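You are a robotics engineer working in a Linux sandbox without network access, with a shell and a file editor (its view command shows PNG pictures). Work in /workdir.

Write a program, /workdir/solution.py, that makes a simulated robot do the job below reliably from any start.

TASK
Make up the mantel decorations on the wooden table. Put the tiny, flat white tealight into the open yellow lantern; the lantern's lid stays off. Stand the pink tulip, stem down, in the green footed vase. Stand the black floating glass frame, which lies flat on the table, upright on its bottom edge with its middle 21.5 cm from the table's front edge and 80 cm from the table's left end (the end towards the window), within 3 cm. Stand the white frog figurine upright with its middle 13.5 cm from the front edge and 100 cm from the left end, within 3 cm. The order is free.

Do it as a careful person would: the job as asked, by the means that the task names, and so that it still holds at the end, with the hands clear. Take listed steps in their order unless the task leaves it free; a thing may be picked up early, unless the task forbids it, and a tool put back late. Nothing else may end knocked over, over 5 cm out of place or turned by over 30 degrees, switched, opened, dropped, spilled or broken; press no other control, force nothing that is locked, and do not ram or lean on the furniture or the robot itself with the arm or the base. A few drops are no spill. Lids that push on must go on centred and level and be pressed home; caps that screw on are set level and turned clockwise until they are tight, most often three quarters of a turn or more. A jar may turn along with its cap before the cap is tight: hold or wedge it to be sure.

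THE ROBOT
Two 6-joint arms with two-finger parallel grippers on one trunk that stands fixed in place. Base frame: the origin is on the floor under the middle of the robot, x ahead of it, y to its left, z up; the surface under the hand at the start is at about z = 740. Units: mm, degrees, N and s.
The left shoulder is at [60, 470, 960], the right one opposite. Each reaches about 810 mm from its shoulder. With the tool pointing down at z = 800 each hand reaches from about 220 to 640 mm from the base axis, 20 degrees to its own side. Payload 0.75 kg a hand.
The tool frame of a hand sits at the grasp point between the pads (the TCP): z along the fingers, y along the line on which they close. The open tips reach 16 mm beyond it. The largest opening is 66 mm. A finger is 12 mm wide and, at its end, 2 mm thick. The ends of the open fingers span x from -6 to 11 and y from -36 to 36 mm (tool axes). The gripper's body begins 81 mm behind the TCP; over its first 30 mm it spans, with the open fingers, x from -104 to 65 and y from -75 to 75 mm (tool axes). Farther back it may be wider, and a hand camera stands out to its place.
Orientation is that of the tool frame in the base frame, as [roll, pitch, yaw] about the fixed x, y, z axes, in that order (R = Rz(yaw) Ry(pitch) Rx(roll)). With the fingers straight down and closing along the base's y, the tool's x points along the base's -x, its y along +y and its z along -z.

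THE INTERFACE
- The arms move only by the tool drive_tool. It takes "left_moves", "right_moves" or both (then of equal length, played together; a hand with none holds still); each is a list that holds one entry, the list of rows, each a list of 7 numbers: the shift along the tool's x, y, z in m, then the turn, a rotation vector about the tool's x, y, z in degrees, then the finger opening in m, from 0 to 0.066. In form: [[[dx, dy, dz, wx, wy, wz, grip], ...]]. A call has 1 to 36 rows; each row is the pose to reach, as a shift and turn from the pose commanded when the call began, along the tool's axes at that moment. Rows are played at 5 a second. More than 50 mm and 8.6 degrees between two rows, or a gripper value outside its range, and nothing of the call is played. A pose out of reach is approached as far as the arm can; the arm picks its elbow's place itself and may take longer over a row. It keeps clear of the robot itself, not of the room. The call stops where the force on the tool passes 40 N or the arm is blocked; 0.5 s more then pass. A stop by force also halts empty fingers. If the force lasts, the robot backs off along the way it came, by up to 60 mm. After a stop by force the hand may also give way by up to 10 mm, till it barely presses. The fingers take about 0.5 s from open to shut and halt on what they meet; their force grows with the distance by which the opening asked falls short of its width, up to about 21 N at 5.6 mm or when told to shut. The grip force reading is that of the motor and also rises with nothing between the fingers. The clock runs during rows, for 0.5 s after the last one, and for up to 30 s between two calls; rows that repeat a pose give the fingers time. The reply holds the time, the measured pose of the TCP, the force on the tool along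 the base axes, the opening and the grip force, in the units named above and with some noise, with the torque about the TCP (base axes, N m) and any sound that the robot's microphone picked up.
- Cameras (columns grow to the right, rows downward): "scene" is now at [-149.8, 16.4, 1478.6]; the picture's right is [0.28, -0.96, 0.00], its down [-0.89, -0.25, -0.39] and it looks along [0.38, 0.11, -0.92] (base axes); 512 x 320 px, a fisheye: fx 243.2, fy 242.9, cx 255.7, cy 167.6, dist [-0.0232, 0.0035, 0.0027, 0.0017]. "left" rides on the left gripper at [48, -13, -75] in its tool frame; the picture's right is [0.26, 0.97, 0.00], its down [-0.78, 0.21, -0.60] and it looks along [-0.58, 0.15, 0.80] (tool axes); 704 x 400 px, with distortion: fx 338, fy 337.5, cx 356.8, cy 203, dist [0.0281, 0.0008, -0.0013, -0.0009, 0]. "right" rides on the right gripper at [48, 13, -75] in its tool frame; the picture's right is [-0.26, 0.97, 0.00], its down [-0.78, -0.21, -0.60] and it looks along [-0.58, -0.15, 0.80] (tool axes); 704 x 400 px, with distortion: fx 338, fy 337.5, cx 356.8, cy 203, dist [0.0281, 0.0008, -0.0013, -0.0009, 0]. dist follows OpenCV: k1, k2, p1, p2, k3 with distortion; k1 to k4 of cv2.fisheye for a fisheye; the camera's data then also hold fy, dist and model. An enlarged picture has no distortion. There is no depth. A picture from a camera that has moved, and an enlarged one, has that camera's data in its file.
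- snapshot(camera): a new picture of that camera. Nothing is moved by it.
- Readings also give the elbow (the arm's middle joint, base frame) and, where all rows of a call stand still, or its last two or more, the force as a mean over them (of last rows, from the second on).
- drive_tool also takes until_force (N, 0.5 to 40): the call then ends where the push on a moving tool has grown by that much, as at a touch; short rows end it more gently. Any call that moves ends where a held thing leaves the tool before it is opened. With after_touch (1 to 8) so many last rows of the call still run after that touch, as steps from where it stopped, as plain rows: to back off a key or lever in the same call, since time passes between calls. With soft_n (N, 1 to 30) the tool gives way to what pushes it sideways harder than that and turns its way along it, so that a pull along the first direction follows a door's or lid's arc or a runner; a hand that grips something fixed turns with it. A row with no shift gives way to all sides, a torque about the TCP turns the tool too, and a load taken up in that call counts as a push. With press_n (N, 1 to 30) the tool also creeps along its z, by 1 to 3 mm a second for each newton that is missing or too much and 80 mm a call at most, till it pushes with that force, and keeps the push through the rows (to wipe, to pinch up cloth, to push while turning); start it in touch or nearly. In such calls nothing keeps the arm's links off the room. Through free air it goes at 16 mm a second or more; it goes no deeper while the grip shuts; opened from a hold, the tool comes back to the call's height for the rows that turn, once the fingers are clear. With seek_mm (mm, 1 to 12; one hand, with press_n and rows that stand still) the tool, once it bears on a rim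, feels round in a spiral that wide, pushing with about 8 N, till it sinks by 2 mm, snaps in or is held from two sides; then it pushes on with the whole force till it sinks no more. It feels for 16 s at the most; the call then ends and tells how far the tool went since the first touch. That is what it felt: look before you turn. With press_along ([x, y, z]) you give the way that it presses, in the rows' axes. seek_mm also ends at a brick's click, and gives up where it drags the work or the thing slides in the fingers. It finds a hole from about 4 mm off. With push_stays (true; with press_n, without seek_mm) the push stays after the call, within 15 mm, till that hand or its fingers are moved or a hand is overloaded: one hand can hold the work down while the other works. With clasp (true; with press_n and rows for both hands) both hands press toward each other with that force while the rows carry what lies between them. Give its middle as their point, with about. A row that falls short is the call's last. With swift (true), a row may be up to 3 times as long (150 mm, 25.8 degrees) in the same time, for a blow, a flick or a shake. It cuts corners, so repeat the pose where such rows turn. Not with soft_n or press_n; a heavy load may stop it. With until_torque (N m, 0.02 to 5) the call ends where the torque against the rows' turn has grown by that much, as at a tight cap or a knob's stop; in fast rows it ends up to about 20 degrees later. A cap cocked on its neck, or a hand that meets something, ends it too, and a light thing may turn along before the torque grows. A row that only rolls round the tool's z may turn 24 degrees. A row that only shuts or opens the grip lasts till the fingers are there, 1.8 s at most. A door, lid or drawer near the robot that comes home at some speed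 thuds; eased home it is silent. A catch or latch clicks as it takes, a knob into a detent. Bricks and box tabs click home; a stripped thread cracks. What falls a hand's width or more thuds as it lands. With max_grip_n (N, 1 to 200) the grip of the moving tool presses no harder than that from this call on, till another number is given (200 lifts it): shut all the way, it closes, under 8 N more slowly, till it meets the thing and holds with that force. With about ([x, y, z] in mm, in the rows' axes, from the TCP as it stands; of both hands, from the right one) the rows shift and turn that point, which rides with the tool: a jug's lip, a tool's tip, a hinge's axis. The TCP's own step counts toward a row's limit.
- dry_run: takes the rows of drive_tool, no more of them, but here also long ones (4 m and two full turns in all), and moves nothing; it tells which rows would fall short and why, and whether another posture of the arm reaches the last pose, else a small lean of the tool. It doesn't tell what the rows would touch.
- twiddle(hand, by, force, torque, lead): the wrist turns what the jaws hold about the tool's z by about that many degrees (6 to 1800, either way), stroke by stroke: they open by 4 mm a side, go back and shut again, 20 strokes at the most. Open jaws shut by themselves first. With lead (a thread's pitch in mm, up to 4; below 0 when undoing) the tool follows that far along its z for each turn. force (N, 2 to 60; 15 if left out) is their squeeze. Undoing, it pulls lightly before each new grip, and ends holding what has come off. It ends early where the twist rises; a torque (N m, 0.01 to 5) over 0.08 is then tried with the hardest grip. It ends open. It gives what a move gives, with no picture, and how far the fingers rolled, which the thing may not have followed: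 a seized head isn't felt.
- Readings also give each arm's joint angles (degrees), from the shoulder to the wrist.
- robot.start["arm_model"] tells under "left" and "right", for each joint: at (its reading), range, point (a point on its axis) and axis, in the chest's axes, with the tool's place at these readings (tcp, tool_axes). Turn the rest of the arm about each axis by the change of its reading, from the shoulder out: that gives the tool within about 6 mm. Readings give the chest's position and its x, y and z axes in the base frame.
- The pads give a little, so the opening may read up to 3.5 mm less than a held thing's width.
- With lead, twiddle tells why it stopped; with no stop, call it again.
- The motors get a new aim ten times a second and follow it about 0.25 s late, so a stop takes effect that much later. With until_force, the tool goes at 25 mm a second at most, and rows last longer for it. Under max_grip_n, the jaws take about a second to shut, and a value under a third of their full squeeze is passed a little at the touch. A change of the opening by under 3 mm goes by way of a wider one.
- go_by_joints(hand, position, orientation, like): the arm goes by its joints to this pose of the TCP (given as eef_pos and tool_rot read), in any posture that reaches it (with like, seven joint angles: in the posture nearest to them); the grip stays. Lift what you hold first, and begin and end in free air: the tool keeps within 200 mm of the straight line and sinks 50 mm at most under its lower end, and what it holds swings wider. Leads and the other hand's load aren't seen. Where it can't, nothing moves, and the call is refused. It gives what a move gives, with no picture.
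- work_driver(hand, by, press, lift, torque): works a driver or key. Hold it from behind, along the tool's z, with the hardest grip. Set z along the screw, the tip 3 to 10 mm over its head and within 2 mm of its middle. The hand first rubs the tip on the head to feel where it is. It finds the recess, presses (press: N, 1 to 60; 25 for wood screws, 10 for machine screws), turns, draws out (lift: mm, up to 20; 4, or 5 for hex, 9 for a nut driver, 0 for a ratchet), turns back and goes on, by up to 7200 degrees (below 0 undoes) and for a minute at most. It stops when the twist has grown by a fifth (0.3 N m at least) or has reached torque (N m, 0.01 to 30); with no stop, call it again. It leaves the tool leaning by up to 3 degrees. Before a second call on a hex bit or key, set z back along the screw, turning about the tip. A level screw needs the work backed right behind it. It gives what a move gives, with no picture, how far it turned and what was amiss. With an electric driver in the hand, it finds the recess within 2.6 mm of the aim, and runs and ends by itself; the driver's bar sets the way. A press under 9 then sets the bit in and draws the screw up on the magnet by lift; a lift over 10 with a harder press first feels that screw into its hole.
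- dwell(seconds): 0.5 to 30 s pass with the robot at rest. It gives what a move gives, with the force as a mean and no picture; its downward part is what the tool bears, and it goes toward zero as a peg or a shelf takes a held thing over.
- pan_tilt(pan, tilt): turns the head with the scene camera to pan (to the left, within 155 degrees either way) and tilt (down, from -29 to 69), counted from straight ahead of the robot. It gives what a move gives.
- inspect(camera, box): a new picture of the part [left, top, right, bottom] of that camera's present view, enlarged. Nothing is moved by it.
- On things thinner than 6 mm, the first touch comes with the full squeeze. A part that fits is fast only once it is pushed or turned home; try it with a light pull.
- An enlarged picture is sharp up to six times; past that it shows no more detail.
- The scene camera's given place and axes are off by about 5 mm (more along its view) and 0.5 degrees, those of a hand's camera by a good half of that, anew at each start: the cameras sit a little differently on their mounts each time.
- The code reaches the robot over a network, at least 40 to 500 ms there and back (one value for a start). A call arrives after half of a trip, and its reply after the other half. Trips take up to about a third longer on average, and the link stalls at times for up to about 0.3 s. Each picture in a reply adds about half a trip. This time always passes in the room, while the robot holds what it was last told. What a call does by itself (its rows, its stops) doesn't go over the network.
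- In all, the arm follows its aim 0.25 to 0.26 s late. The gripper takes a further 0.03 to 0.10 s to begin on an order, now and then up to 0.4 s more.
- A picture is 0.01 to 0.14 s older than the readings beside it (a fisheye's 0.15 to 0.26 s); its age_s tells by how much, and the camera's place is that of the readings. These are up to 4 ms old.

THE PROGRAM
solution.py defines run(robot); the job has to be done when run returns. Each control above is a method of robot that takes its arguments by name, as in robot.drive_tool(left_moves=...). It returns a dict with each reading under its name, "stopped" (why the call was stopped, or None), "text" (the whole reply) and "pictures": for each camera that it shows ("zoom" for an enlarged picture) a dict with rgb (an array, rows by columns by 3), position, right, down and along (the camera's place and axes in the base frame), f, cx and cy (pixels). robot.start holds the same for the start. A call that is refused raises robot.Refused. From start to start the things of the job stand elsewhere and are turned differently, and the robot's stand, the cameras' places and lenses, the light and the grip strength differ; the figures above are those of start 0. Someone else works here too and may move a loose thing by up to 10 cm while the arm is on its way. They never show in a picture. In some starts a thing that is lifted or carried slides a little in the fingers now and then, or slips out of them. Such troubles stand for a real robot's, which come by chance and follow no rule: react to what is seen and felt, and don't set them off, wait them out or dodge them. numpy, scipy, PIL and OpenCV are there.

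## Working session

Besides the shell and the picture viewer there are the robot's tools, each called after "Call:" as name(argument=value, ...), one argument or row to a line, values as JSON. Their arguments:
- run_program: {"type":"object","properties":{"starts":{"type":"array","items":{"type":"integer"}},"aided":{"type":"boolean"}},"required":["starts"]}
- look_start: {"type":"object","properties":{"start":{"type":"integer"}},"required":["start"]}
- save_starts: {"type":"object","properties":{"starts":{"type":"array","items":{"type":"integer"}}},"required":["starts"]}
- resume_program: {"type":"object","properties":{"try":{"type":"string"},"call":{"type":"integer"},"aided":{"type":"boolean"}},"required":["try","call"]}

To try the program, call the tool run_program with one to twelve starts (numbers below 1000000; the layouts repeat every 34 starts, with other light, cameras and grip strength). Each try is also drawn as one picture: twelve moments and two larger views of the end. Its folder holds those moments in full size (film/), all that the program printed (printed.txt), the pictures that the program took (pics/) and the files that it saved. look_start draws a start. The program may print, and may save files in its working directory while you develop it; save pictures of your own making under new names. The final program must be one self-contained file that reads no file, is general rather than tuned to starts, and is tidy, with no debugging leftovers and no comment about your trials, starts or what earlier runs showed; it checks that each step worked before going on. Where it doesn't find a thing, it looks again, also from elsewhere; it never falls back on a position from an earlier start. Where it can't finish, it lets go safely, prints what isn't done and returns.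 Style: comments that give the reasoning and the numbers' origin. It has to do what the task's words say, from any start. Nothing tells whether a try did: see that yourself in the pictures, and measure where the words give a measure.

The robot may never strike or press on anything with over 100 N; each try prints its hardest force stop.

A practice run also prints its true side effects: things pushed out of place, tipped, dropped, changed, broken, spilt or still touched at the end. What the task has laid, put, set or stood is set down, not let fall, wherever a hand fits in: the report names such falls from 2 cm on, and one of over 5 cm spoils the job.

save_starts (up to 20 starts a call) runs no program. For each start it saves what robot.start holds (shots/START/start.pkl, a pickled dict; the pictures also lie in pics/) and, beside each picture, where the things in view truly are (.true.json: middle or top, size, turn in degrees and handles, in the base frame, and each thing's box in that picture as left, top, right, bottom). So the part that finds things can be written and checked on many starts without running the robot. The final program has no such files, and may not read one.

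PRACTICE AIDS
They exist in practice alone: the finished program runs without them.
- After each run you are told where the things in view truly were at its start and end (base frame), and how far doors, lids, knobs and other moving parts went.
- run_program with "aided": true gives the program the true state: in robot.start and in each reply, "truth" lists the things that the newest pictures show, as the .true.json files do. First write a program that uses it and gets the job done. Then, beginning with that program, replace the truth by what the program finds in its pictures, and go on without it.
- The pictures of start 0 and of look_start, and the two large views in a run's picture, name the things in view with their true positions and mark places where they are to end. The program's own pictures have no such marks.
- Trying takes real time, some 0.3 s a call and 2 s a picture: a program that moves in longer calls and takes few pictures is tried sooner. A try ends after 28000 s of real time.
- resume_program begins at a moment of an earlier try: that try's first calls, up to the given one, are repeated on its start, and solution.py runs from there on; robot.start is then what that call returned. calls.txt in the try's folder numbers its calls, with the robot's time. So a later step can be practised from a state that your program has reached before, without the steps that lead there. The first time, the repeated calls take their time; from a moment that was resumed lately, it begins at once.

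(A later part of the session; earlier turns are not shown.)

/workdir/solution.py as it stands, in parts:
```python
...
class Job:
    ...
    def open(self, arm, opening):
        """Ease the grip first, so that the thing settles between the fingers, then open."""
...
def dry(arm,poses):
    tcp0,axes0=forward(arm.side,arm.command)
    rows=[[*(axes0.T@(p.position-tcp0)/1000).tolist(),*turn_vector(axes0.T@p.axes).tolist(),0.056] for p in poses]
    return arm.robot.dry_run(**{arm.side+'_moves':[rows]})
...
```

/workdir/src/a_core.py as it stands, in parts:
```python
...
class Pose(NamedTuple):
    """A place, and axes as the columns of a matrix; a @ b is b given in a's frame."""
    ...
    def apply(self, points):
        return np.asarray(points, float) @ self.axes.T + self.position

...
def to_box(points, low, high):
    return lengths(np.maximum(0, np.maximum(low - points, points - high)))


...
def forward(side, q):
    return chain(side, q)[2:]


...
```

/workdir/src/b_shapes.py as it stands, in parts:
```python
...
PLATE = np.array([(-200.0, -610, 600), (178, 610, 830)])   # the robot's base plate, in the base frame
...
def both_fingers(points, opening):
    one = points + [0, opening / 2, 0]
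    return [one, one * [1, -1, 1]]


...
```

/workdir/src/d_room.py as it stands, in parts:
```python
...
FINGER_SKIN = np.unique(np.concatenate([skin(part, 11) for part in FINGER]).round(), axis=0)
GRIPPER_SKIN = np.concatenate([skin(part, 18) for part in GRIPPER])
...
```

```bash
cd /workdir && cat dev/wrap.py dev/ed.py dev/off.py dev/resume.py dev/plan_all.py dev/mc.py; ls dev runs | head -100
```

```text
# ===== development wrapper
import time as _time, pickle as _pk, traceback as _tb
np.set_printoptions(linewidth=200,suppress=True,precision=1)
_S={'truth':{}, 't':0, 'n':0, 'calls':0, 'ind':0}
_LOG=open('log.txt','w')
_NAMES={'tealight':'tealight','lantern':'ceramic lantern','vase':'footed vase','tulip':'silk tulip','frame':'floating frame','frog':'frog figurine'}
class _Proxy:
    def __init__(s,r): s._r=r
    def __getattr__(s,k):
        v=getattr(s._r,k)
        if k in('start','Refused'): return v
        def f(**kw):
            o=v(**kw); _S['t']=o.get('time',_S['t']); _S['calls']+=1
            if o.get('stopped'): _log('STOPPED',k,o['stopped'])
            for line in o.get('text','').split('\n'):
                if any(w in line.lower() for w in('sound','thud','heard','click')): _log('SOUND',line[:150])
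            for t in o.get('truth') or []:
                if t['name']=='floating frame' and t['centre'][0]>575 and t['centre'][2]==854 and t['yaw']==78: continue
                old=_S['truth'].get(t['name']); _S['truth'][t['name']]=t
                if old and t['name'] in _NAMES.values() and 'centre' in t and (norm(np.subtract(old['centre'],t['centre']))>2.5 or abs(old['tilt']-t['tilt'])>2) and not (_S.get('job') and _S['job'].hold and _NAMES[_S['job'].hold.thing.name]==t['name']):
                    _log('   truth',t['name'],old['centre'],'->',t['centre'],'yaw',t['yaw'],'tilt',t['tilt'])
            return o
        return f
def _log(*a): print('%5.0f #%d'%(_S['t'],_S['calls']),' '*_S['ind'],*a,flush=True,file=_LOG)
def _mid(th):
    if th.name=='frog': return th.pose.apply([0,0,49.5])
    if th.name=='tulip': return th.pose.apply([-105,-1,0])
    return th.pose.position
def _err(th):
    t=_S['truth'].get(_NAMES.get(th.name))
    if th.pose is None: return 'NONE'
    return _mid(th)[:2]-t['centre'][:2] if t else _mid(th)[:2]
def _patch():
    def trace(cls,name,fmt=lambda r:r,args=lambda *a:''):
        f=getattr(cls,name) if isinstance(cls,type) else globals()[name]
        def g(*a,**k):
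            t0=_time.time(); _S['ind']+=1
            try: r=f(*a,**k)
            except Trouble as e: _S['ind']-=1; _log(name,'TROUBLE',e); raise
            _S['ind']-=1; _log(name,args(*a),'->',fmt(r),'(%.0fs)'%(_time.time()-t0)); return r
        if isinstance(cls,type): setattr(cls,name,g)
        else: globals()[name]=g
    way=lambda w: w and 'gap %.0f tilt %.0f n%d q%s'%(w.gap,angle_between(w.pose.axes[:,2],-UP),len(w.path),np.round(w.path[0]).astype(int).tolist())
    for n in('tealight_done','tulip_done','frame_done','frog_done','put_tealight','put_tulip','put_frame','put_frog','recover','set_down','stand_frog','look_at_tulip','look_at_frog'): trace(Job,n)
    trace(Job,'come_in',args=lambda s,a,m,w,t,*r:f'{t.name} {way(w)} miss {a.tcp-w.pose.position} F {a.force}')
    trace(Job,'take',lambda h:f'{h.arm.side} w {h.width:.1f} grasp {h.grasp.position}')
    trace(Job,'release',args=lambda *a:str([_S['truth'].get('frog figurine',{}).get(k) for k in ('centre','tilt')]));
    sg=Arm.set_grip
    def set_grip(a,o,squeeze=200):
        t0=_S['truth'].get('frog figurine',{}); r=sg(a,o,squeeze); t=_S['truth'].get('frog figurine',{})
        if t and norm(a.tcp-t['centre'])<70 and (o or squeeze<200): _log('   grip %.0f/%d'%(o,squeeze),'frog',t0.get('centre'),t0.get('tilt'),'->',t['centre'],t['tilt'],'z %.1f'%a.tcp[2])
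        return r
    Arm.set_grip=set_grip
    1; trace(Job,'look_down',lambda r:r is not None)
    trace(Scene,'held_tulip',lambda p:p and f'mid {p.apply([-105,-1,0])} tilt {angle_between(p.axes[:,0],UP):.0f}',lambda s,l:f'was {_mid(s.tulip)} true {[_S["truth"].get("silk tulip",{}).get(k) for k in ("centre","tilt")]}')
    trace(Scene,'held_frog',lambda p:p and 'back %.1f side %.1f c %s'%(np.degrees(np.arctan2(-p.axes[2,0],p.axes[2,2])),np.degrees(p.axes[2,1]),p.apply([0,0,49.5])),lambda s,l:f'true {[_S["truth"].get("frog figurine",{}).get(k) for k in ("centre","tilt")]}')
    up=Scene.update; pend=[]
    def update(s,th,looks):
        before=th.pose; up(s,th,looks); e=_err(th)
        moved=0 if before is None or th.pose is None else norm(th.pose.position-before.position)
        if th.name!='lid' and (isinstance(e,str) or (_S['truth'] and norm(e-_S.setdefault('e'+th.name,e))>3.5) or moved>4 or before is None) or th.name=='lid' and moved>6: _log('   upd',th.name,'seen' if th.seen else 'hidden','err' if _S['truth'] else 'at',e,'moved %.0f'%moved,'' if th.pose is None else 'yaw %.0f'%heading(th.pose.axes[:,0]))
    Scene.update=update
    lk=Scene._look
    def look(s,cam,view,parts):
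        _S['n']+=1
        d=dict(view.__dict__); d['rgb']=cv2.imencode('.png',view.rgb)[1]
        _pk.dump(dict(cam=cam,view=d,parts=parts,wood=s.wood.get(cam),truth=dict(_S['truth']),things={t.name:(t.pose and tuple(t.pose),t.resting) for t in s.things},table=tuple(s.table) if hasattr(s,'table') else None,arms={k:(a.q,a.width) for k,a in s.arms.items()},cal=(s.eyes.error,{k:(a.zero,a.mount,a.drift,a.grip) for k,a in s.arms.items()}),woods=s.wood),open('look_%04d.pkl'%_S['calls'],'wb'))
        return lk(s,cam,view,parts)
    Scene._look=look
    fo=Arm.follow
    def follow(a,path,*r,**k):
        fo(a,path,*r,**k); e=a.q-path[-1]
        if abs(e).max()>2.5 or norm(a.force)>26: _log('   follow miss',a.side,e,'F',a.force,'q',np.round(a.q))
        h=_S.get('job') and _S['job'].hold
        if h and h.arm is a:
            t=_S['truth'].get(_NAMES[h.thing.name])
            if t:
                l=a.pose.local(t['centre']); o=_S.get('held')
                if o is None or o[0] is not h or norm(l-o[1])>3: _log('   held',h.thing.name,'in tool',l,'tilt',t['tilt'],'w',a.width,'z',round(a.tcp[2])); _S['held']=(h,l)
    Arm.follow=follow
    ca=Eyes.calibrate
    def cal(s):
        r=ca(s); _log('calib rms %.2f n%d'%(r,len(s.sightings)),s.error,[(a.zero,a.mount[:3]) for a in s.arms.values()]); return r
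    Eyes.calibrate=cal
    ji=Job.__init__
    def jinit(s,e): ji(s,e); _S['job']=s
    Job.__init__=jinit
    si=Scene.__init__
    def init(s,e):
        si(s,e); t=_S['truth'].get('framing table'); _log('table',s.table.position[:2],'%.2f'%heading(s.table.axes[:,0]),'true',t and np.array(t['top'][:2])+[-320,900])
    Scene.__init__=init
_run=run
def run(robot):
    _patch(); t0=_time.time()
    try: _run(_Proxy(robot))
    except Exception: print(_tb.format_exc())
    _log('real %.0f'%(_time.time()-t0)); _LOG.close()
def sub(path, old, new, count=1):
    path='/workdir/src/'+path if not path.startswith('/') else path
    s=open(path).read()
    assert s.count(old)>=1, (path, old)
    open(path,'w').write(s.replace(old,new,count))
def between(path, start, end, new):
    path='/workdir/src/'+path if not path.startswith('/') else path
    s=open(path).read(); a=s.index(start); b=s.index(end,a) if end else len(s)
    open(path,'w').write(s[:a]+new+s[b:])
A,B,C,D,E,F='a_core.py','b_shapes.py','c_seeing.py','d_room.py','e_plans.py','f_job.py'
import sys,pickle,glob,os
exec(open('/workdir/src/a_core.py').read())
for f in sorted(glob.glob('/workdir/src/[b-y]_*.py')): exec(compile(open(f).read(),f,'exec'))
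np.set_printoptions(linewidth=200,suppress=True,precision=1)
def mk(d):
    v=View.__new__(View); v.__dict__.update(d); return v
def mont(ims,cols):
    h=max(i.shape[0] for i in ims); w=max(i.shape[1] for i in ims)
    rows=(len(ims)+cols-1)//cols
    M=np.zeros((rows*h,cols*w,3),np.uint8)
    for i,im in enumerate(ims): M[i//cols*h:i//cols*h+im.shape[0],i%cols*w:i%cols*w+im.shape[1]]=im
    return M
def save(name,im): cv2.imwrite('/workdir/pics/'+name+'.png',np.ascontiguousarray(im[:,:,::-1]))
def plane(v,O,A,B,ra,rb,s=2.5,grid=20,gamma=1.0):
    a=np.arange(ra[0],ra[1],1/s); b=np.arange(rb[0],rb[1],1/s)
    P=O+a[None,:,None]*A+b[:,None,None]*B
    im=sample(v.rgb,v.pixels(P.reshape(-1,3)).reshape(len(b),len(a),2))
    im=((im/255.)**gamma*255).astype(np.uint8); o=im.copy()
    for x in range(int(np.ceil(ra[0]/grid))*grid,ra[1],grid):
        c=int((x-ra[0])*s); cv2.line(o,(c,0),(c,len(b)),(255,0,0) if x==0 else (0,255,255),1)
    for x in range(int(np.ceil(rb[0]/grid))*grid,rb[1],grid):
        c=int((x-rb[0])*s); cv2.line(o,(0,c),(len(a),c),(255,0,0) if x==0 else (0,255,255),1)
    im=cv2.addWeighted(im,0.65,o,0.35,0)
    for x in range(int(np.ceil(ra[0]/grid))*grid,ra[1],grid): cv2.putText(im,str(x),(int((x-ra[0])*s)+1,10),0,0.35,(255,255,0))
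    for x in range(int(np.ceil(rb[0]/grid))*grid,rb[1],grid): cv2.putText(im,str(x),(0,int((x-rb[0])*s)-1),0,0.35,(255,255,0))
    return im
def load_look(run,n):
    d=pickle.load(open(f'/workdir/runs/{run}/look_{n:04d}.pkl','rb'))
    v=dict(d['view']); v['rgb']=cv2.imdecode(v['rgb'],1); d['view']=mk(v)
    d['look']=Look(d['view'],d['wood'],d['parts']); return d
def scene_from(d):
    S=Scene.__new__(Scene)
    S.things=[Thing("lantern", LANTERN), Thing("lid", LID), Thing("vase", VASE), Thing("frame", FRAME),Thing("frog", FROG), Thing("tulip", TULIP), Thing("tealight", TEALIGHT)]
    S.lantern,S.lid,S.vase,S.frame,S.frog,S.tulip,S.tealight=S.things
    for t in S.things:
        p,t.resting=d['things'][t.name]; t.pose=p and Pose(*p)
    S.table=d['table'] and Pose(*d['table']); return S
def outline(im,view,parts,col=(255,0,255)):
    m=cover(view,parts,0).astype(np.uint8); cs,_=cv2.findContours(m,cv2.RETR_LIST,cv2.CHAIN_APPROX_NONE); cv2.drawContours(im,cs,-1,col,1); return im
def drawn(d,S=None):
    S=S or scene_from(d); im=d['view'].rgb.copy()
    for t in S.known(): outline(im,d['view'],t.parts())
    return outline(im,d['view'],d['parts'],(0,255,255))
# usage: resume.py RUN LOOK [body.py] : builds a solution.py that takes over the state saved with that look
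import sys,pickle,re,glob,numpy as np
run,n=sys.argv[1],int(sys.argv[2])
d=pickle.load(open(f'/workdir/runs/{run}/look_{n:04d}.pkl','rb'))
if 'cal' not in d:
    line=open(f'/workdir/runs/{run}/log.txt').readline(); v=[float(x) for x in re.findall(r'-?\d+\.\d*',line[line.index('['):])]
    d['cal']=(np.array(v[:6]),{k:(np.array(v[6+9*i:12+9*i]),np.r_[v[12+9*i:15+9*i],0,0,0],np.zeros(6),min(66,round(d['arms'][k][1]))) for i,k in enumerate(('left','right'))}); d['woods']={}
st={k:d[k] for k in('cal','woods','things','table','truth')}
src=''.join(open(f).read() for f in sorted(glob.glob('/workdir/src/*.py')))+open('/workdir/dev/wrap.py').read()
src+=f'''
_ST=_pk.loads({pickle.dumps(st)!r})
class _NoPan:
    def __init__(s,r): s._r=r
    def __getattr__(s,k): return (lambda **kw:None) if k=='pan_tilt' else getattr(s._r,k)
def get_ready(robot):
    if 'left_joint angles' not in robot.start: robot._r.start=robot.dwell(seconds=0.5)
    arms={{s:Arm(robot,s) for s in MIRROR}}
    for k,a in arms.items(): a.zero,a.mount,a.drift,a.grip=_ST['cal'][1][k]; a.anchor()
    e=Eyes(_NoPan(robot),arms); e.error=_ST['cal'][0]; e.whole.position,e.whole.axes=place_head_view(e.whole,e.error); e.tiles=[e.whole]
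    return e
find_table=lambda look:Pose(*_ST['table'])
_si=Scene.__init__
def _init(s,e):
    _si(s,e); s.wood.update(_ST['woods'])
    for t in s.things: p,t.resting=_ST['things'][t.name]; t.pose=p and Pose(*p)
Scene.__init__=_init
'''
if len(sys.argv)>3: src+=open(sys.argv[3]).read()
open('/workdir/solution.py','w').write(src)
exec(open('/workdir/dev/off.py').read())
import json,time
class FakeEyes:
    class whole: position=np.array([-133,0,1492.])
def scene_of(s):
    th={}
    for c in ['scene','left','right']:
        for t in json.load(open(f'/workdir/shots/{s}/pics/000_{c}.true.json'))['things']: th.setdefault(t['name'],t)
    t=th['framing table']; t=np.array(t.get('top',t.get('centre')),float)
    S=Scene.__new__(Scene); S.eyes=FakeEyes
    S.things=[Thing("lantern", LANTERN), Thing("lid", LID), Thing("vase", VASE), Thing("frame", FRAME),Thing("frog", FROG), Thing("tulip", TULIP), Thing("tealight", TEALIGHT)]
    S.lantern,lid,S.vase,S.frame,S.frog,S.tulip,S.tealight=S.things
    S.table=Pose(t+[-320,900,0])
    P=lambda n:Pose(at_height(th[n]['centre'],740))
    S.lantern.pose=P('ceramic lantern');S.vase.pose=P('footed vase');S.tealight.pose=P('tealight');S.frog.pose=P('frog figurine')
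    lid.pose=Pose(t+[-175,755,0]); S.frame.pose=Pose(t+[-171,-30,0])@FRAME.FLAT
    S.tulip.pose=Pose(t+[-159+105,411,0])@TULIP.rests[0]
    return S
def desc(w): 
    z=w.pose.axes[:,2]
    return f"gap {w.gap:.0f} m {w.merit:.0f} tilt {angle_between(z,-UP):.0f} hd {heading(z):.0f} xh {heading(w.pose.axes[:,0]):.0f} z {w.pose.position[2]:.0f} n{len(w.path)} q {np.round(w.path[0]).astype(int).tolist()}"
def plan(s):
    S=scene_of(s); print('START',s)
    for name,th,pk in (('teal',S.tealight,tealight_pick),('tulip',S.tulip,tulip_pick),('frame',S.frame,frame_pick),('frog',S.frog,frog_pick)):
        t=time.time()
        if os.environ.get('ONLY') and name not in os.environ['ONLY']:
            if name=='teal': th.pose=S.lantern.pose
            continue
        try:
            try: p=pk(S)
            except NoRoom:
                if name!='tulip': raise
                p=stem_pick(S); w=tulip_laying(S,p.side,p.grasp,tulip_berths(S,th.pose))
                print(f'  STEM {time.time()-t:.1f}s',p.side,p.grasp.position,desc(p.way)); th.pose=w.pose@p.grasp.inverse(); print('    lay',th.pose.position,round(heading(th.pose.axes[:,0])),desc(w))
                c=Mover(S,p.side,10,(),th,p.grasp); o=c.best_out(p.way.path[0]); print('    out gap %.0f'%o.gap,len(c.route(o.path[-1],w.path[-1])))
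                p=pk(S)
            t1=time.time()-t
            print(f'  {name} {p.side} {t1:.1f}s',desc(p.way))
            r=Mover(S,p.side,p.opening).route(PARK,p.way.path[-1])
            if name in('teal','tulip'):
                w=(tealight_drop if name=='teal' else tulip_insertion)(S,p.side,p.grasp)
                c=Mover(S,p.side,36,(),th,p.grasp); o=c.best_out(p.way.path[0])
                r2=c.route(o.path[-1],w.path[-1])
                print('       put',desc(w),'| lift gap %.0f n%d'%(o.gap,len(o.path)),'routes',len(r),len(r2))
                th.resting=False; th.pose=w.pose@p.grasp.inverse() if name=='tulip' else S.lantern.pose
            else:
                c=(frame_carry if name=='frame' else frog_carry)(S,p.side,p.grasp,p.way.path[0],th.pose)
                P=np.array(c.path); th.pose=c.goal
                print('       carry m %.0f'%c.merit,'yaw',round(heading(c.goal.axes[:,0])),'zmax %.0f'%max(forward(p.side,q)[0][2] for q in P),'q',np.round(P[-1]).astype(int).tolist(),'min|q5| %.0f'%abs(P[:,4]).min(),'route',len(r))
        except Trouble as e: print('  ',name,'TROUBLE',e)
if __name__=='__main__':
    for s in map(int,sys.argv[1:]): plan(s)
__name__='x'; exec(open('/workdir/dev/plan_all.py').read())
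def free(S,th):
    P=S.table.local(th.points())*[1,-1,1]
    return P[:,0].min()>5 and P[:,1].min()>5 and min(to_box(P,*np.array([a,b,(-100,h)],float).T).min() for a,b,h in KEEP_OUT)>0 and all(min(o.shape.distance(o.pose.local(th.points())).min(),th.shape.distance(th.pose.local(o.points())).min())>5 for o in S.known() if o is not th)
def whole(S,out):
    def routes(p,th,w):
        Mover(S,p.side,p.opening).route(PARK,p.way.path[-1])
        c=Mover(S,p.side,40,(),th,p.grasp); o=c.best_out(p.way.path[0]); c.route(o.path[-1],w.path[-1]); return min(o.gap,w.gap,p.way.gap)
    out.append('teal'); p=tealight_pick(S); w=tealight_drop(S,p.side,p.grasp); out.append('%.0f'%routes(p,S.tealight,w)); S.tealight.pose=S.lantern.pose
    out.append('tulip')
    if cramped(S,tulip_pick):
        with suppress(NoRoom):
            p=stem_pick(S); w=laying(S,S.tulip,p.side,p.grasp,26,tulip_berths(S,S.tulip.pose)); out.append('stem%.0f'%routes(p,S.tulip,w)); S.tulip.pose=w.pose@p.grasp.inverse()
    p=tulip_pick(S); w=tulip_insertion(S,p.side,p.grasp); out.append('%.0f'%routes(p,S.tulip,w)); S.tulip.pose=w.pose@p.grasp.inverse()
    for name,th,pk,cy in (('frame',S.frame,frame_pick,frame_carry),('frog',S.frog,frog_pick,low_carry(frog_spots(S)[::2]))):
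        out.append(name); p=pk(S); Mover(S,p.side,p.opening).route(PARK,p.way.path[-1]); c=cy(S,p.side,p.grasp,p.way.path[0],th.pose); th.pose=c.goal; out.append('%.0f/%.0f t%.0f'%(p.way.gap,c.merit,angle_between(p.way.pose.axes[:,2],-UP)))
def case(seed,which=None):
    rng=np.random.default_rng(seed); s=int(rng.integers(34)); S=scene_of(s)
    th=getattr(S,which or ['lantern','vase','tulip','tealight','frame','frog'][seed%6]); p0=th.pose
    for _ in range(200):
        th.pose=p0.turned(rot_z(rng.uniform(-20,20))).shifted(rot_z(rng.uniform(0,360))@[rng.uniform(40,100),0,0])
        if free(S,th): break
    else: th.pose=p0
    return S,[f'{seed} L{s} {th.name} {(th.pose.position-p0.position)[:2].round()}']
if len(sys.argv)>2:
  for seed in (range(int(sys.argv[1]),int(sys.argv[2])) if sys.argv[1]!='-' else map(int,sys.argv[2:])):
    S,out=case(seed,os.environ.get('WHICH')); t=time.time()
    try: whole(S,out)
    except Trouble as e: out.append('TROUBLE '+str(e)[:30])
    print(*out,'(%.0fs)'%(time.time()-t),flush=True)
dev:
carve.py
col.py
common.py
ed.py
fit.py
fl.py
fr.py
frog_occ.npy
frogfit.py
frogfit2.py
heldfit.py
lib0.py
mc.py
mcfrog.py
off.py
plan_all.py
plan_frog.py
reg.py
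reg2.py
rests.py
resume.py
t1.py
t2.py
t3.py
t4.py
t5.py
t6.py
wrap.py

runs:
002_start1
004_start0
005_start0
006_start0
006_start1
007_start0
007_start7
008_start0
009_start0
010_start0
011_start0
012_start3
013_start0
013_start3
014_start3
015_start3
016_start102
016_start103
016_start104
016_start105
016_start112
016_start121
016_start128
016_start134
017_start103
018_start103
019_start103
019_start104
019_start105
019_start128
020_start104
020_start105
020_start106
020_start107
020_start108
020_start109
020_start110
020_start128
021_start104
022_start104
022_start111
022_start113
022_start114
022_start115
022_start116
022_start117
022_start118
023_start114
024_start114
025_start104
026_start114
027_start116
028_start114
029_start116
030_start114
031_start117
032_start117
033_start117
034_start114
035_start119
035_start120
035_start122
035_start123
035_start124
035_start125
035_start126
035_start127
036_start122
```

```bash
cd /workdir && cat runs/035_start122/log.txt | cut -c1-220 | head -60; cat runs/035_start122/printed.txt | head -20; ls runs/036_start122; python -c "
import pickle
d=pickle.load(open('runs/036_start122/dry.pkl','rb'))
print(type(d), len(d))
for x in (d[:5] if isinstance(d,list) else list(d.items())[:5]): print(x)
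"; tail -40 solution.py | cut -c1-200
```

```text
  139 #51  calib rms 0.31 n14 [-4.  -2.2 -1.7 -0.4  0.1  0.2] [(array([ 0.4, -0.2,  0.6, -2.7,  0.9,  3.5]), array([-0.7,  1.8,  0.6])), (array([ 0.6,  0.3, -0.5,  0.3, -0.9, -0.1]), array([-0.1, -1.2,  1.7]))]
  139 #51  table [193.8 799.8] 0.70 true [205. 800.]
  139 #61     upd lantern seen err [-4.9  2.9] moved 0 yaw 0
  139 #61     upd vase seen err [-7.4  3.8] moved 0 yaw 0
  139 #61     upd frame seen err [-1.4  3.5] moved 0 yaw -90
  139 #61     upd frog seen err [5.1 3.6] moved 0 yaw 2
  139 #61     upd tulip seen err [1.4 3.9] moved 0 yaw 2
  139 #61     upd tealight seen err [-5.4  4.1] moved 0 yaw 0
  139 #61  tealight_done  -> False (0s)
  182 #67        upd vase seen err [-5.8  7.6] moved 4 yaw 0
  188 #71        follow miss left [-0.6 -5.  -0.4  0.5  5.4 -1.3] F [ 4.7 -2.   7.4] q [  -0.   -0.  153.    0.   27. -151.]
  189 #72        follow miss left [ 0.1 -4.9 -0.3 -0.4  5.2  0.1] F [2.1 2.9 7.6] q [   0.    0.  153.   -0.   27. -150.]
  190 #73        follow miss left [-0.3 -4.8 -0.3  0.4  5.2 -0.7] F [ 2.8 -0.7  7.3] q [  -0.    0.  153.    0.   27. -150.]
  192 #74        follow miss left [-0.2 -4.9 -0.3  0.3  5.3 -0.5] F [2.5 0.2 7.2] q [   0.    0.  153.    0.   27. -150.]
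  194 #76    come_in TROUBLE the left arm fell short of its aim
  194 #76   take TROUBLE the left arm fell short of its aim
  194 #76  put_tealight TROUBLE the left arm fell short of its aim
  204 #88  recover  -> None (35s)
  204 #88  tealight_done  -> False (0s)
  220 #94        upd vase seen err [-5.5  7.8] moved 4 yaw 0
  228 #100        follow miss left [-0.2 -4.  -0.4  0.6  4.5 -0.5] F [ 4.5 -1.7  7.6] q [  -0.    1.  153.    1.   26. -150.]
  230 #101        follow miss left [-0.2 -4.1 -0.3  0.5  4.7 -0.8] F [3.3 0.7 8.3] q [  -0.    1.  153.    0.   26. -151.]
  231 #102        follow miss left [-0.1 -4.1 -0.2  0.5  4.6 -0.8] F [ 3.9 -0.6  7.2] q [   0.    1.  153.    0.   26. -151.]
  232 #103        follow miss left [-0.1 -4.3 -0.2  0.5  4.8 -0.8] F [1.2 0.3 7.1] q [   0.    1.  153.    0.   27. -151.]
  235 #105    come_in TROUBLE the left arm fell short of its aim
  235 #105   take TROUBLE the left arm fell short of its aim
  235 #105  put_tealight TROUBLE the left arm fell short of its aim
  245 #117  recover  -> None (41s)
  245 #117  tealight_done  -> False (0s)
  260 #123        upd vase seen err [-5.7  7.6] moved 4 yaw 0
  266 #127        follow miss left [ 0.1 -4.2 -0.6 -0.4  4.8  0.6] F [ 4.2 -0.5  7.5] q [   0.    1.  153.   -0.   26. -149.]
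  268 #128        follow miss left [ 0.2 -4.  -0.6 -0.4  4.8  1. ] F [1.8 0.6 8.3] q [   0.    1.  153.   -0.   26. -149.]
  269 #129        follow miss left [ 0.1 -4.1 -0.5 -0.4  4.7  0.7] F [ 2.6 -1.9  8.1] q [   0.    1.  153.   -0.   26. -149.]
  270 #130        follow miss left [ 0.1 -4.1 -0.5 -0.4  4.8  0.9] F [1.  0.2 7.5] q [   0.    1.  153.   -0.   26. -149.]
  273 #132    come_in TROUBLE the left arm fell short of its aim
  273 #132   take TROUBLE the left arm fell short of its aim
  273 #132  put_tealight TROUBLE the left arm fell short of its aim
  283 #144  recover  -> None (35s)
  283 #144  tealight_done  -> False (0s)
  298 #150        upd vase seen err [-5.7  7.6] moved 4 yaw 0
  305 #155        follow miss left [-0.2 -4.4 -0.5  0.4  4.8 -0.5] F [3.4 0.8 8.1] q [   0.    1.  153.    0.   26. -150.]
  307 #156        follow miss left [-0.2 -4.5 -0.4  0.4  4.8 -0.6] F [ 3.5 -0.1  8. ] q [   0.    1.  153.    0.   26. -150.]
  308 #157        follow miss left [-0.1 -4.5 -0.4  0.4  5.  -0.5] F [0.5 0.6 7.5] q [   0.    1.  153.    0.   27. -150.]
  310 #158        follow miss left [-0.2 -4.8 -0.4  0.4  5.  -0.8] F [ 2.3 -1.9  7.7] q [   0.    0.  153.    0.   27. -151.]
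  312 #160    come_in TROUBLE the left arm fell short of its aim
  312 #160   take TROUBLE the left arm fell short of its aim
  312 #160  put_tealight TROUBLE the left arm fell short of its aim
  322 #172  recover  -> None (33s)
  322 #172  tealight_done  -> False (0s)
  322 #172  tulip_done  -> False (0s)
  349 #181        upd tulip seen err [-2.3  3.1] moved 4 yaw 1
  356 #188        upd tulip seen err [-2.3  3.1] moved 0 yaw 1
  361 #190    come_in tulip gap 16 tilt 20 n9 q[25, 29, 116, -28, 19, -128] miss [-2.3 -1.3 -0.3] F [-10.5   4.5   6.5] -> True (27s)
  363 #191       truth silk tulip [366.0, 309.0, 751.0] -> [367.0, 311.0, 754.0] yaw -91.0 tilt 89
  363 #191   take  -> left w 14.5 grasp [-5.6 -0.3  5. ] (58s)
  374 #194      held tulip in tool [-91.3   2.9 -28.7] tilt 89 w 14.5 z 920
  391 #197      held tulip in tool [-97.5  -2.6 -21.6] tilt 2 w 14.4 z 1186
  391 #201     held_tulip was [ 391.   475.5 1086.2] true [[396.0, 475.0, 1086.0], 2] -> mid [ 390.2  481.3 1086.4] tilt 4 (8s)
  391 #201    look_at_tulip  -> False (10s)
  391 #201   come_in vase gap 17 tilt 107 n13 q[-37, 22, 136, 94, 107, 23] miss [  0.5   1.3 188.2] F [-0.2 -2.6  3.9] -> False (10s)
Putting the tealight into the lantern: the left arm fell short of its aim.
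Putting the tealight into the lantern: the left arm fell short of its aim.
Putting the tealight into the lantern: the left arm fell short of its aim.
Putting the tealight into the lantern: the left arm fell short of its aim.
Putting the tealight into the lantern: the left arm fell short of its aim.
Putting the tealight into the lantern: the left arm fell short of its aim.
Putting the tealight into the lantern: the left arm fell short of its aim.
Putting the tealight into the lantern: the left arm fell short of its aim.
Putting the tealight into the lantern: the left arm fell short of its aim.
Not done: putting the tealight into the lantern.
calls.txt
dry.pkl
film
film.png
log.txt
look_0003.pkl
pics
printed.txt
solution.py
<class 'list'> 179
(230, 470, 758, -150, 0, array([  -0.        ,    7.72975595,  158.65094327,   -0.        ,
         13.61930079, -150.        ]), "left hand would fall short: row 4 (row 4: the arm would meet the robot's body; short by 44.0 mm and 0.0 degrees; no clear posture reaches the last pose from here; it does with the tool turned by [-15.0, 26.0, 0.0] degrees about the base axes)")
(230, 470, 758, -120, 0, array([  -0.        ,    7.72975595,  158.65094327,   -0.        ,
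         13.61930079, -120.        ]), "left hand would fall short: row 4 (row 4: the arm would meet the robot's body; short by 21.0 mm and 0.0 degrees; no clear posture reaches the last pose from here; it does with the tool turned by [8.0, 13.0, 0.0] degrees about the base axes)")
(230, 470, 758, -90, 0, array([ -0.        ,   7.72975595, 158.65094327,  -0.        ,
        13.61930079, -90.        ]), "left hand would fall short: row 4 (row 4: the arm would meet the robot's body; short by 23.0 mm and 0.0 degrees; no clear posture reaches the last pose from here; it does with the tool turned by [0.0, 15.0, 0.0] degrees about the base axes)")
(230, 470, 758, -60, 0, array([ -0.        ,   7.72975595, 158.65094327,  -0.        ,
        13.61930079, -60.        ]), "left hand would fall short: row 4 (row 4: the arm would meet the robot's body; short by 20.0 mm and 0.0 degrees; no clear posture reaches the last pose from here; it does with the tool turned by [4.0, 14.0, 0.0] degrees about the base axes)")
(230, 470, 758, -30, 0, array([ -0.        ,   7.72975595, 158.65094327,  -0.        ,
        13.61930079, -30.        ]), "left hand would fall short: row 4 (row 4: the arm would meet the robot's body; short by 6.0 mm and 0.0 degrees; no clear posture reaches the last pose from here; it does with the tool turned by [-13.0, 8.0, 0.0] degrees about the base axes)")
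_run=run
def run(robot):
    _patch(); t0=_time.time()
    try: _run(_Proxy(robot))
    except Exception: print(_tb.format_exc())
    _log('real %.0f'%(_time.time()-t0)); _LOG.close()

_ST=_pk.loads(b'\x80\x04\x95\xcb\x13\x00\x00\x00\x00\x00\x00}\x94(\x8c\x03cal\x94\x8c\x16numpy._core.multiarray\x94\x8c\x0c_reconstruct\x94\x93\x94\x8c\x05numpy\x94\x8c\x07ndarray\x94\x93\x94K\x00\x85
class _NoPan:
    def __init__(s,r): s._r=r
    def __getattr__(s,k): return (lambda **kw:None) if k=='pan_tilt' else getattr(s._r,k)
def get_ready(robot):
    if 'left_joint angles' not in robot.start: robot._r.start=robot.dwell(seconds=0.5)
    arms={s:Arm(robot,s) for s in MIRROR}
    for k,a in arms.items(): a.zero,a.mount,a.drift,a.grip=_ST['cal'][1][k]; a.anchor()
    e=Eyes(_NoPan(robot),arms); e.error=_ST['cal'][0]; e.whole.position,e.whole.axes=place_head_view(e.whole,e.error); e.tiles=[e.whole]
    return e
find_table=lambda look:Pose(*_ST['table'])
_si=Scene.__init__
def _init(s,e):
    _si(s,e); s.wood.update(_ST['woods'])
    for t in s.things: p,t.resting=_ST['things'][t.name]; t.pose=p and Pose(*p)
Scene.__init__=_init
def dry(arm,poses):
    tcp0,axes0=forward(arm.side,arm.command)
    rows=[[*(axes0.T@(p.position-tcp0)/1000).tolist(),*turn_vector(axes0.T@p.axes).tolist(),0.056] for p in poses]
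    return arm.robot.dry_run(**{arm.side+'_moves':[rows]})
def work(s):
    arm=s.arms['left']; out=[]
    s.go(arm,Mover(s.scene,'left',WIDE),inverse('left',np.array([300,400,1060.]),DOWN,PARK))
    first=True
    for x,y,z,yaw,lean in product((230,250,270,290),(470,400,330,250),(758,),range(-150,181,30),(0,)):
        ax=rot_z(yaw)@rot_y(lean)@DOWN
        q=inverse('left',np.array([x,y,z],float),ax,PARK)
        if q is None: continue
        poses=[Pose(np.array([300,400,1060.]),rot_z(yaw/2)@DOWN),Pose(np.array([x+60,y,z+100.]),ax),Pose(np.array([x+60,y,z*1.]),ax),Pose(np.array([x,y,z],float),ax)]
        r=dry(arm,poses); out.append((x,y,z,yaw,lean,q,r['text']))
        if first: print({k:v for k,v in r.items() if k!='pictures'}); first=False
    _pk.dump(out,open('dry.pkl','wb'))
Job.work=work
```

```bash
cd /workdir && cat > /tmp/dry.py <<'E'
exec(open('/workdir/dev/off.py').read())
import re
d=pickle.load(open('runs/036_start122/dry.pkl','rb'))
body=np.concatenate([GRIPPER_SKIN,*both_fingers(FINGER_SKIN,56)])
for x,y,z,yaw,lean,q,t in d:
    m=re.search(r'row 4: ([^;]*); short by ([\d.]+)',t)
    P=Pose(*forward('left',q)).apply(body)
    r=np.hypot(P[:,0]-60,P[:,1]-470)
    pl=to_box(P,*PLATE).min()
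    i=r.argmin()
    if m or r.min()<135 or pl<20: print(x,y,yaw,'short',m and (m.group(1)[-18:],m.group(2)),'ped %.0f z %.0f'%(r.min(),P[i,2]),'plate %.0f'%pl, '' if m else t[:30])
E
python /tmp/dry.py
```

```text
230 470 -150 short ("t the robot's body", '44.0') ped 72 z 893 plate 0 
230 470 -120 short ("t the robot's body", '21.0') ped 95 z 858 plate 0 
230 470 -90 short ("t the robot's body", '23.0') ped 94 z 858 plate 0 
230 470 -60 short ("t the robot's body", '20.0') ped 98 z 858 plate 0 
230 470 -30 short ("t the robot's body", '6.0') ped 105 z 858 plate 0 
230 470 0 short ("t the robot's body", '9.0') ped 108 z 858 plate 0 
230 470 30 short None ped 105 z 858 plate 0 every row is in reach
230 470 60 short ("t the robot's body", '22.0') ped 98 z 858 plate 0 
230 470 90 short ("t the robot's body", '22.0') ped 94 z 858 plate 0 
230 470 120 short ("t the robot's body", '22.0') ped 95 z 858 plate 0 
230 470 150 short ("t the robot's body", '46.0') ped 72 z 893 plate 0 
230 400 -150 short None ped 114 z 858 plate 0 every row is in reach
230 400 -120 short ("t the robot's body", '21.0') ped 106 z 858 plate 0 
230 400 -90 short ("t the robot's body", '23.0') ped 108 z 858 plate 0 
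230 400 -60 short ("t the robot's body", '20.0') ped 122 z 858 plate 0 
230 400 -30 short ("t the robot's body", '6.0') ped 120 z 858 plate 0 
230 400 0 short ("t the robot's body", '9.0') ped 117 z 858 plate 0 
230 400 30 short None ped 118 z 858 plate 0 every row is in reach
230 400 60 short ("t the robot's body", '22.0') ped 106 z 858 plate 0 
230 400 90 short ("t the robot's body", '22.0') ped 106 z 858 plate 0 
230 400 120 short ("t the robot's body", '22.0') ped 96 z 893 plate 0 
230 400 180 short ("t the robot's body", '45.0') ped 75 z 893 plate 23 
230 330 -150 short None ped 141 z 858 plate 0 every row is in reach
230 330 -120 short ("t the robot's body", '21.0') ped 143 z 858 plate 0 
230 330 -90 short ("t the robot's body", '23.0') ped 155 z 858 plate 0 
230 330 -60 short ("t the robot's body", '20.0') ped 154 z 858 plate 0 
230 330 -30 short ("t the robot's body", '6.0') ped 156 z 858 plate 0 
230 330 0 short ("t the robot's body", '9.0') ped 158 z 858 plate 0 
230 330 30 short None ped 143 z 858 plate 0 every row is in reach
230 330 60 short ("t the robot's body", '22.0') ped 142 z 858 plate 0 
230 330 90 short ("t the robot's body", '22.0') ped 151 z 893 plate 0 
230 330 120 short ("t the robot's body", '22.0') ped 109 z 893 plate 0 
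230 330 180 short None ped 131 z 893 plate 23 every row is in reach
230 250 -150 short None ped 200 z 858 plate 0 every row is in reach
230 250 -120 short ("t the robot's body", '21.0') ped 202 z 858 plate 0 
230 250 -90 short ("t the robot's body", '23.0') ped 215 z 858 plate 0 
230 250 -60 short ("t the robot's body", '20.0') ped 214 z 858 plate 0 
230 250 -30 short ("t the robot's body", '6.0') ped 212 z 858 plate 0 
230 250 0 short ("t the robot's body", '9.0') ped 210 z 858 plate 0 
230 250 30 short None ped 201 z 858 plate 0 every row is in reach
230 250 60 short ("t the robot's body", '21.0') ped 200 z 858 plate 0 
230 250 90 short ("t the robot's body", '22.0') ped 183 z 893 plate 0 
230 250 150 short None ped 168 z 893 plate 0 left hand would fall short: ro
250 470 -150 short ("t the robot's body", '24.0') ped 90 z 880 plate 15 
250 470 -120 short None ped 115 z 833 plate 3 every row is in reach
250 470 -90 short ("t the robot's body", '4.0') ped 114 z 833 plate 3 
250 470 -60 short None ped 118 z 833 plate 3 every row is in reach
250 470 -30 short None ped 125 z 858 plate 6 every row is in reach
250 470 0 short None ped 128 z 843 plate 10 every row is in reach
250 470 30 short None ped 125 z 858 plate 6 every row is in reach
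250 470 60 short None ped 118 z 833 plate 3 every row is in reach
250 470 90 short ("t the robot's body", '4.0') ped 114 z 833 plate 3 
250 470 120 short None ped 115 z 833 plate 3 every row is in reach
250 470 150 short ("t the robot's body", '26.0') ped 90 z 880 plate 15 
250 400 -150 short None ped 134 z 858 plate 15 every row is in reach
250 400 -120 short None ped 124 z 858 plate 3 every row is in reach
250 400 -90 short ("t the robot's body", '4.0') ped 126 z 858 plate 3 
250 400 -60 short None ped 141 z 858 plate 3 every row is in reach
250 400 -30 short None ped 138 z 858 plate 6 every row is in reach
250 400 0 short None ped 136 z 858 plate 10 every row is in reach
250 400 30 short None ped 138 z 858 plate 6 every row is in reach
250 400 60 short None ped 125 z 858 plate 3 every row is in reach
250 400 90 short ("t the robot's body", '4.0') ped 124 z 858 plate 3 
250 400 120 short None ped 116 z 893 plate 3 every row is in reach
250 400 180 short ("t the robot's body", '25.0') ped 92 z 893 plate 23 
250 330 -150 short None ped 158 z 858 plate 15 every row is in reach
250 330 -120 short None ped 159 z 858 plate 3 every row is in reach
250 330 -90 short ("t the robot's body", '4.0') ped 168 z 858 plate 3 
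250 330 -60 short None ped 170 z 858 plate 3 every row is in reach
250 330 -30 short None ped 173 z 858 plate 6 every row is in reach
250 330 0 short None ped 173 z 858 plate 10 every row is in reach
250 330 30 short None ped 160 z 858 plate 6 every row is in reach
250 330 60 short None ped 159 z 858 plate 3 every row is in reach
250 330 90 short ("t the robot's body", '4.0') ped 164 z 858 plate 3 
250 330 120 short None ped 127 z 893 plate 3 every row is in reach
250 250 -150 short None ped 212 z 858 plate 15 every row is in reach
250 250 -120 short None ped 214 z 858 plate 3 every row is in reach
250 250 -90 short ("t the robot's body", '4.0') ped 229 z 858 plate 3 
250 250 -60 short None ped 226 z 858 plate 3 every row is in reach
250 250 -30 short None ped 224 z 828 plate 6 every row is in reach
250 250 0 short None ped 225 z 858 plate 10 every row is in reach
250 250 30 short None ped 213 z 858 plate 6 every row is in reach
250 250 60 short None ped 212 z 858 plate 3 every row is in reach
250 250 90 short ("t the robot's body", '4.0') ped 200 z 893 plate 3 
250 250 150 short None ped 178 z 893 plate 15 left hand would fall short: ro
270 470 -150 short None ped 108 z 893 plate 23 every row is in reach
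270 470 -120 short None ped 135 z 858 plate 15 every row is in reach
270 470 -90 short None ped 134 z 858 plate 16 every row is in reach
270 470 -60 short None ped 138 z 858 plate 18 every row is in reach
270 470 60 short None ped 138 z 858 plate 18 every row is in reach
270 470 90 short None ped 134 z 858 plate 16 every row is in reach
270 470 120 short None ped 135 z 858 plate 15 every row is in reach
270 470 150 short ("t the robot's body", '5.0') ped 108 z 893 plate 23 
270 400 -120 short None ped 143 z 858 plate 15 every row is in reach
270 400 -90 short None ped 144 z 858 plate 16 every row is in reach
270 400 -60 short None ped 161 z 858 plate 18 every row is in reach
270 400 60 short None ped 144 z 858 plate 18 every row is in reach
270 400 90 short None ped 142 z 858 plate 16 every row is in reach
270 400 120 short None ped 136 z 866 plate 15 every row is in reach
270 400 180 short ("t the robot's body", '5.0') ped 109 z 866 plate 23 
270 330 -120 short None ped 176 z 858 plate 15 every row is in reach
270 330 -90 short None ped 182 z 858 plate 16 every row is in reach
270 330 -60 short None ped 186 z 858 plate 18 every row is in reach
270 330 60 short None ped 176 z 858 plate 18 every row is in reach
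270 330 90 short None ped 179 z 858 plate 16 every row is in reach
270 330 120 short None ped 145 z 893 plate 15 every row is in reach
270 250 -120 short None ped 226 z 858 plate 15 every row is in reach
270 250 -90 short None ped 243 z 858 plate 16 every row is in reach
270 250 -60 short None ped 238 z 858 plate 18 every row is in reach
270 250 60 short None ped 225 z 858 plate 18 every row is in reach
270 250 90 short None ped 217 z 893 plate 16 every row is in reach
270 250 120 short None ped 190 z 893 plate 15 every row is in reach
290 470 -150 short None ped 127 z 893 plate 23 every row is in reach
290 470 150 short None ped 127 z 893 plate 23 every row is in reach
290 400 150 short None ped 126 z 866 plate 23 every row is in reach
290 400 180 short None ped 127 z 866 plate 23 every row is in reach
```

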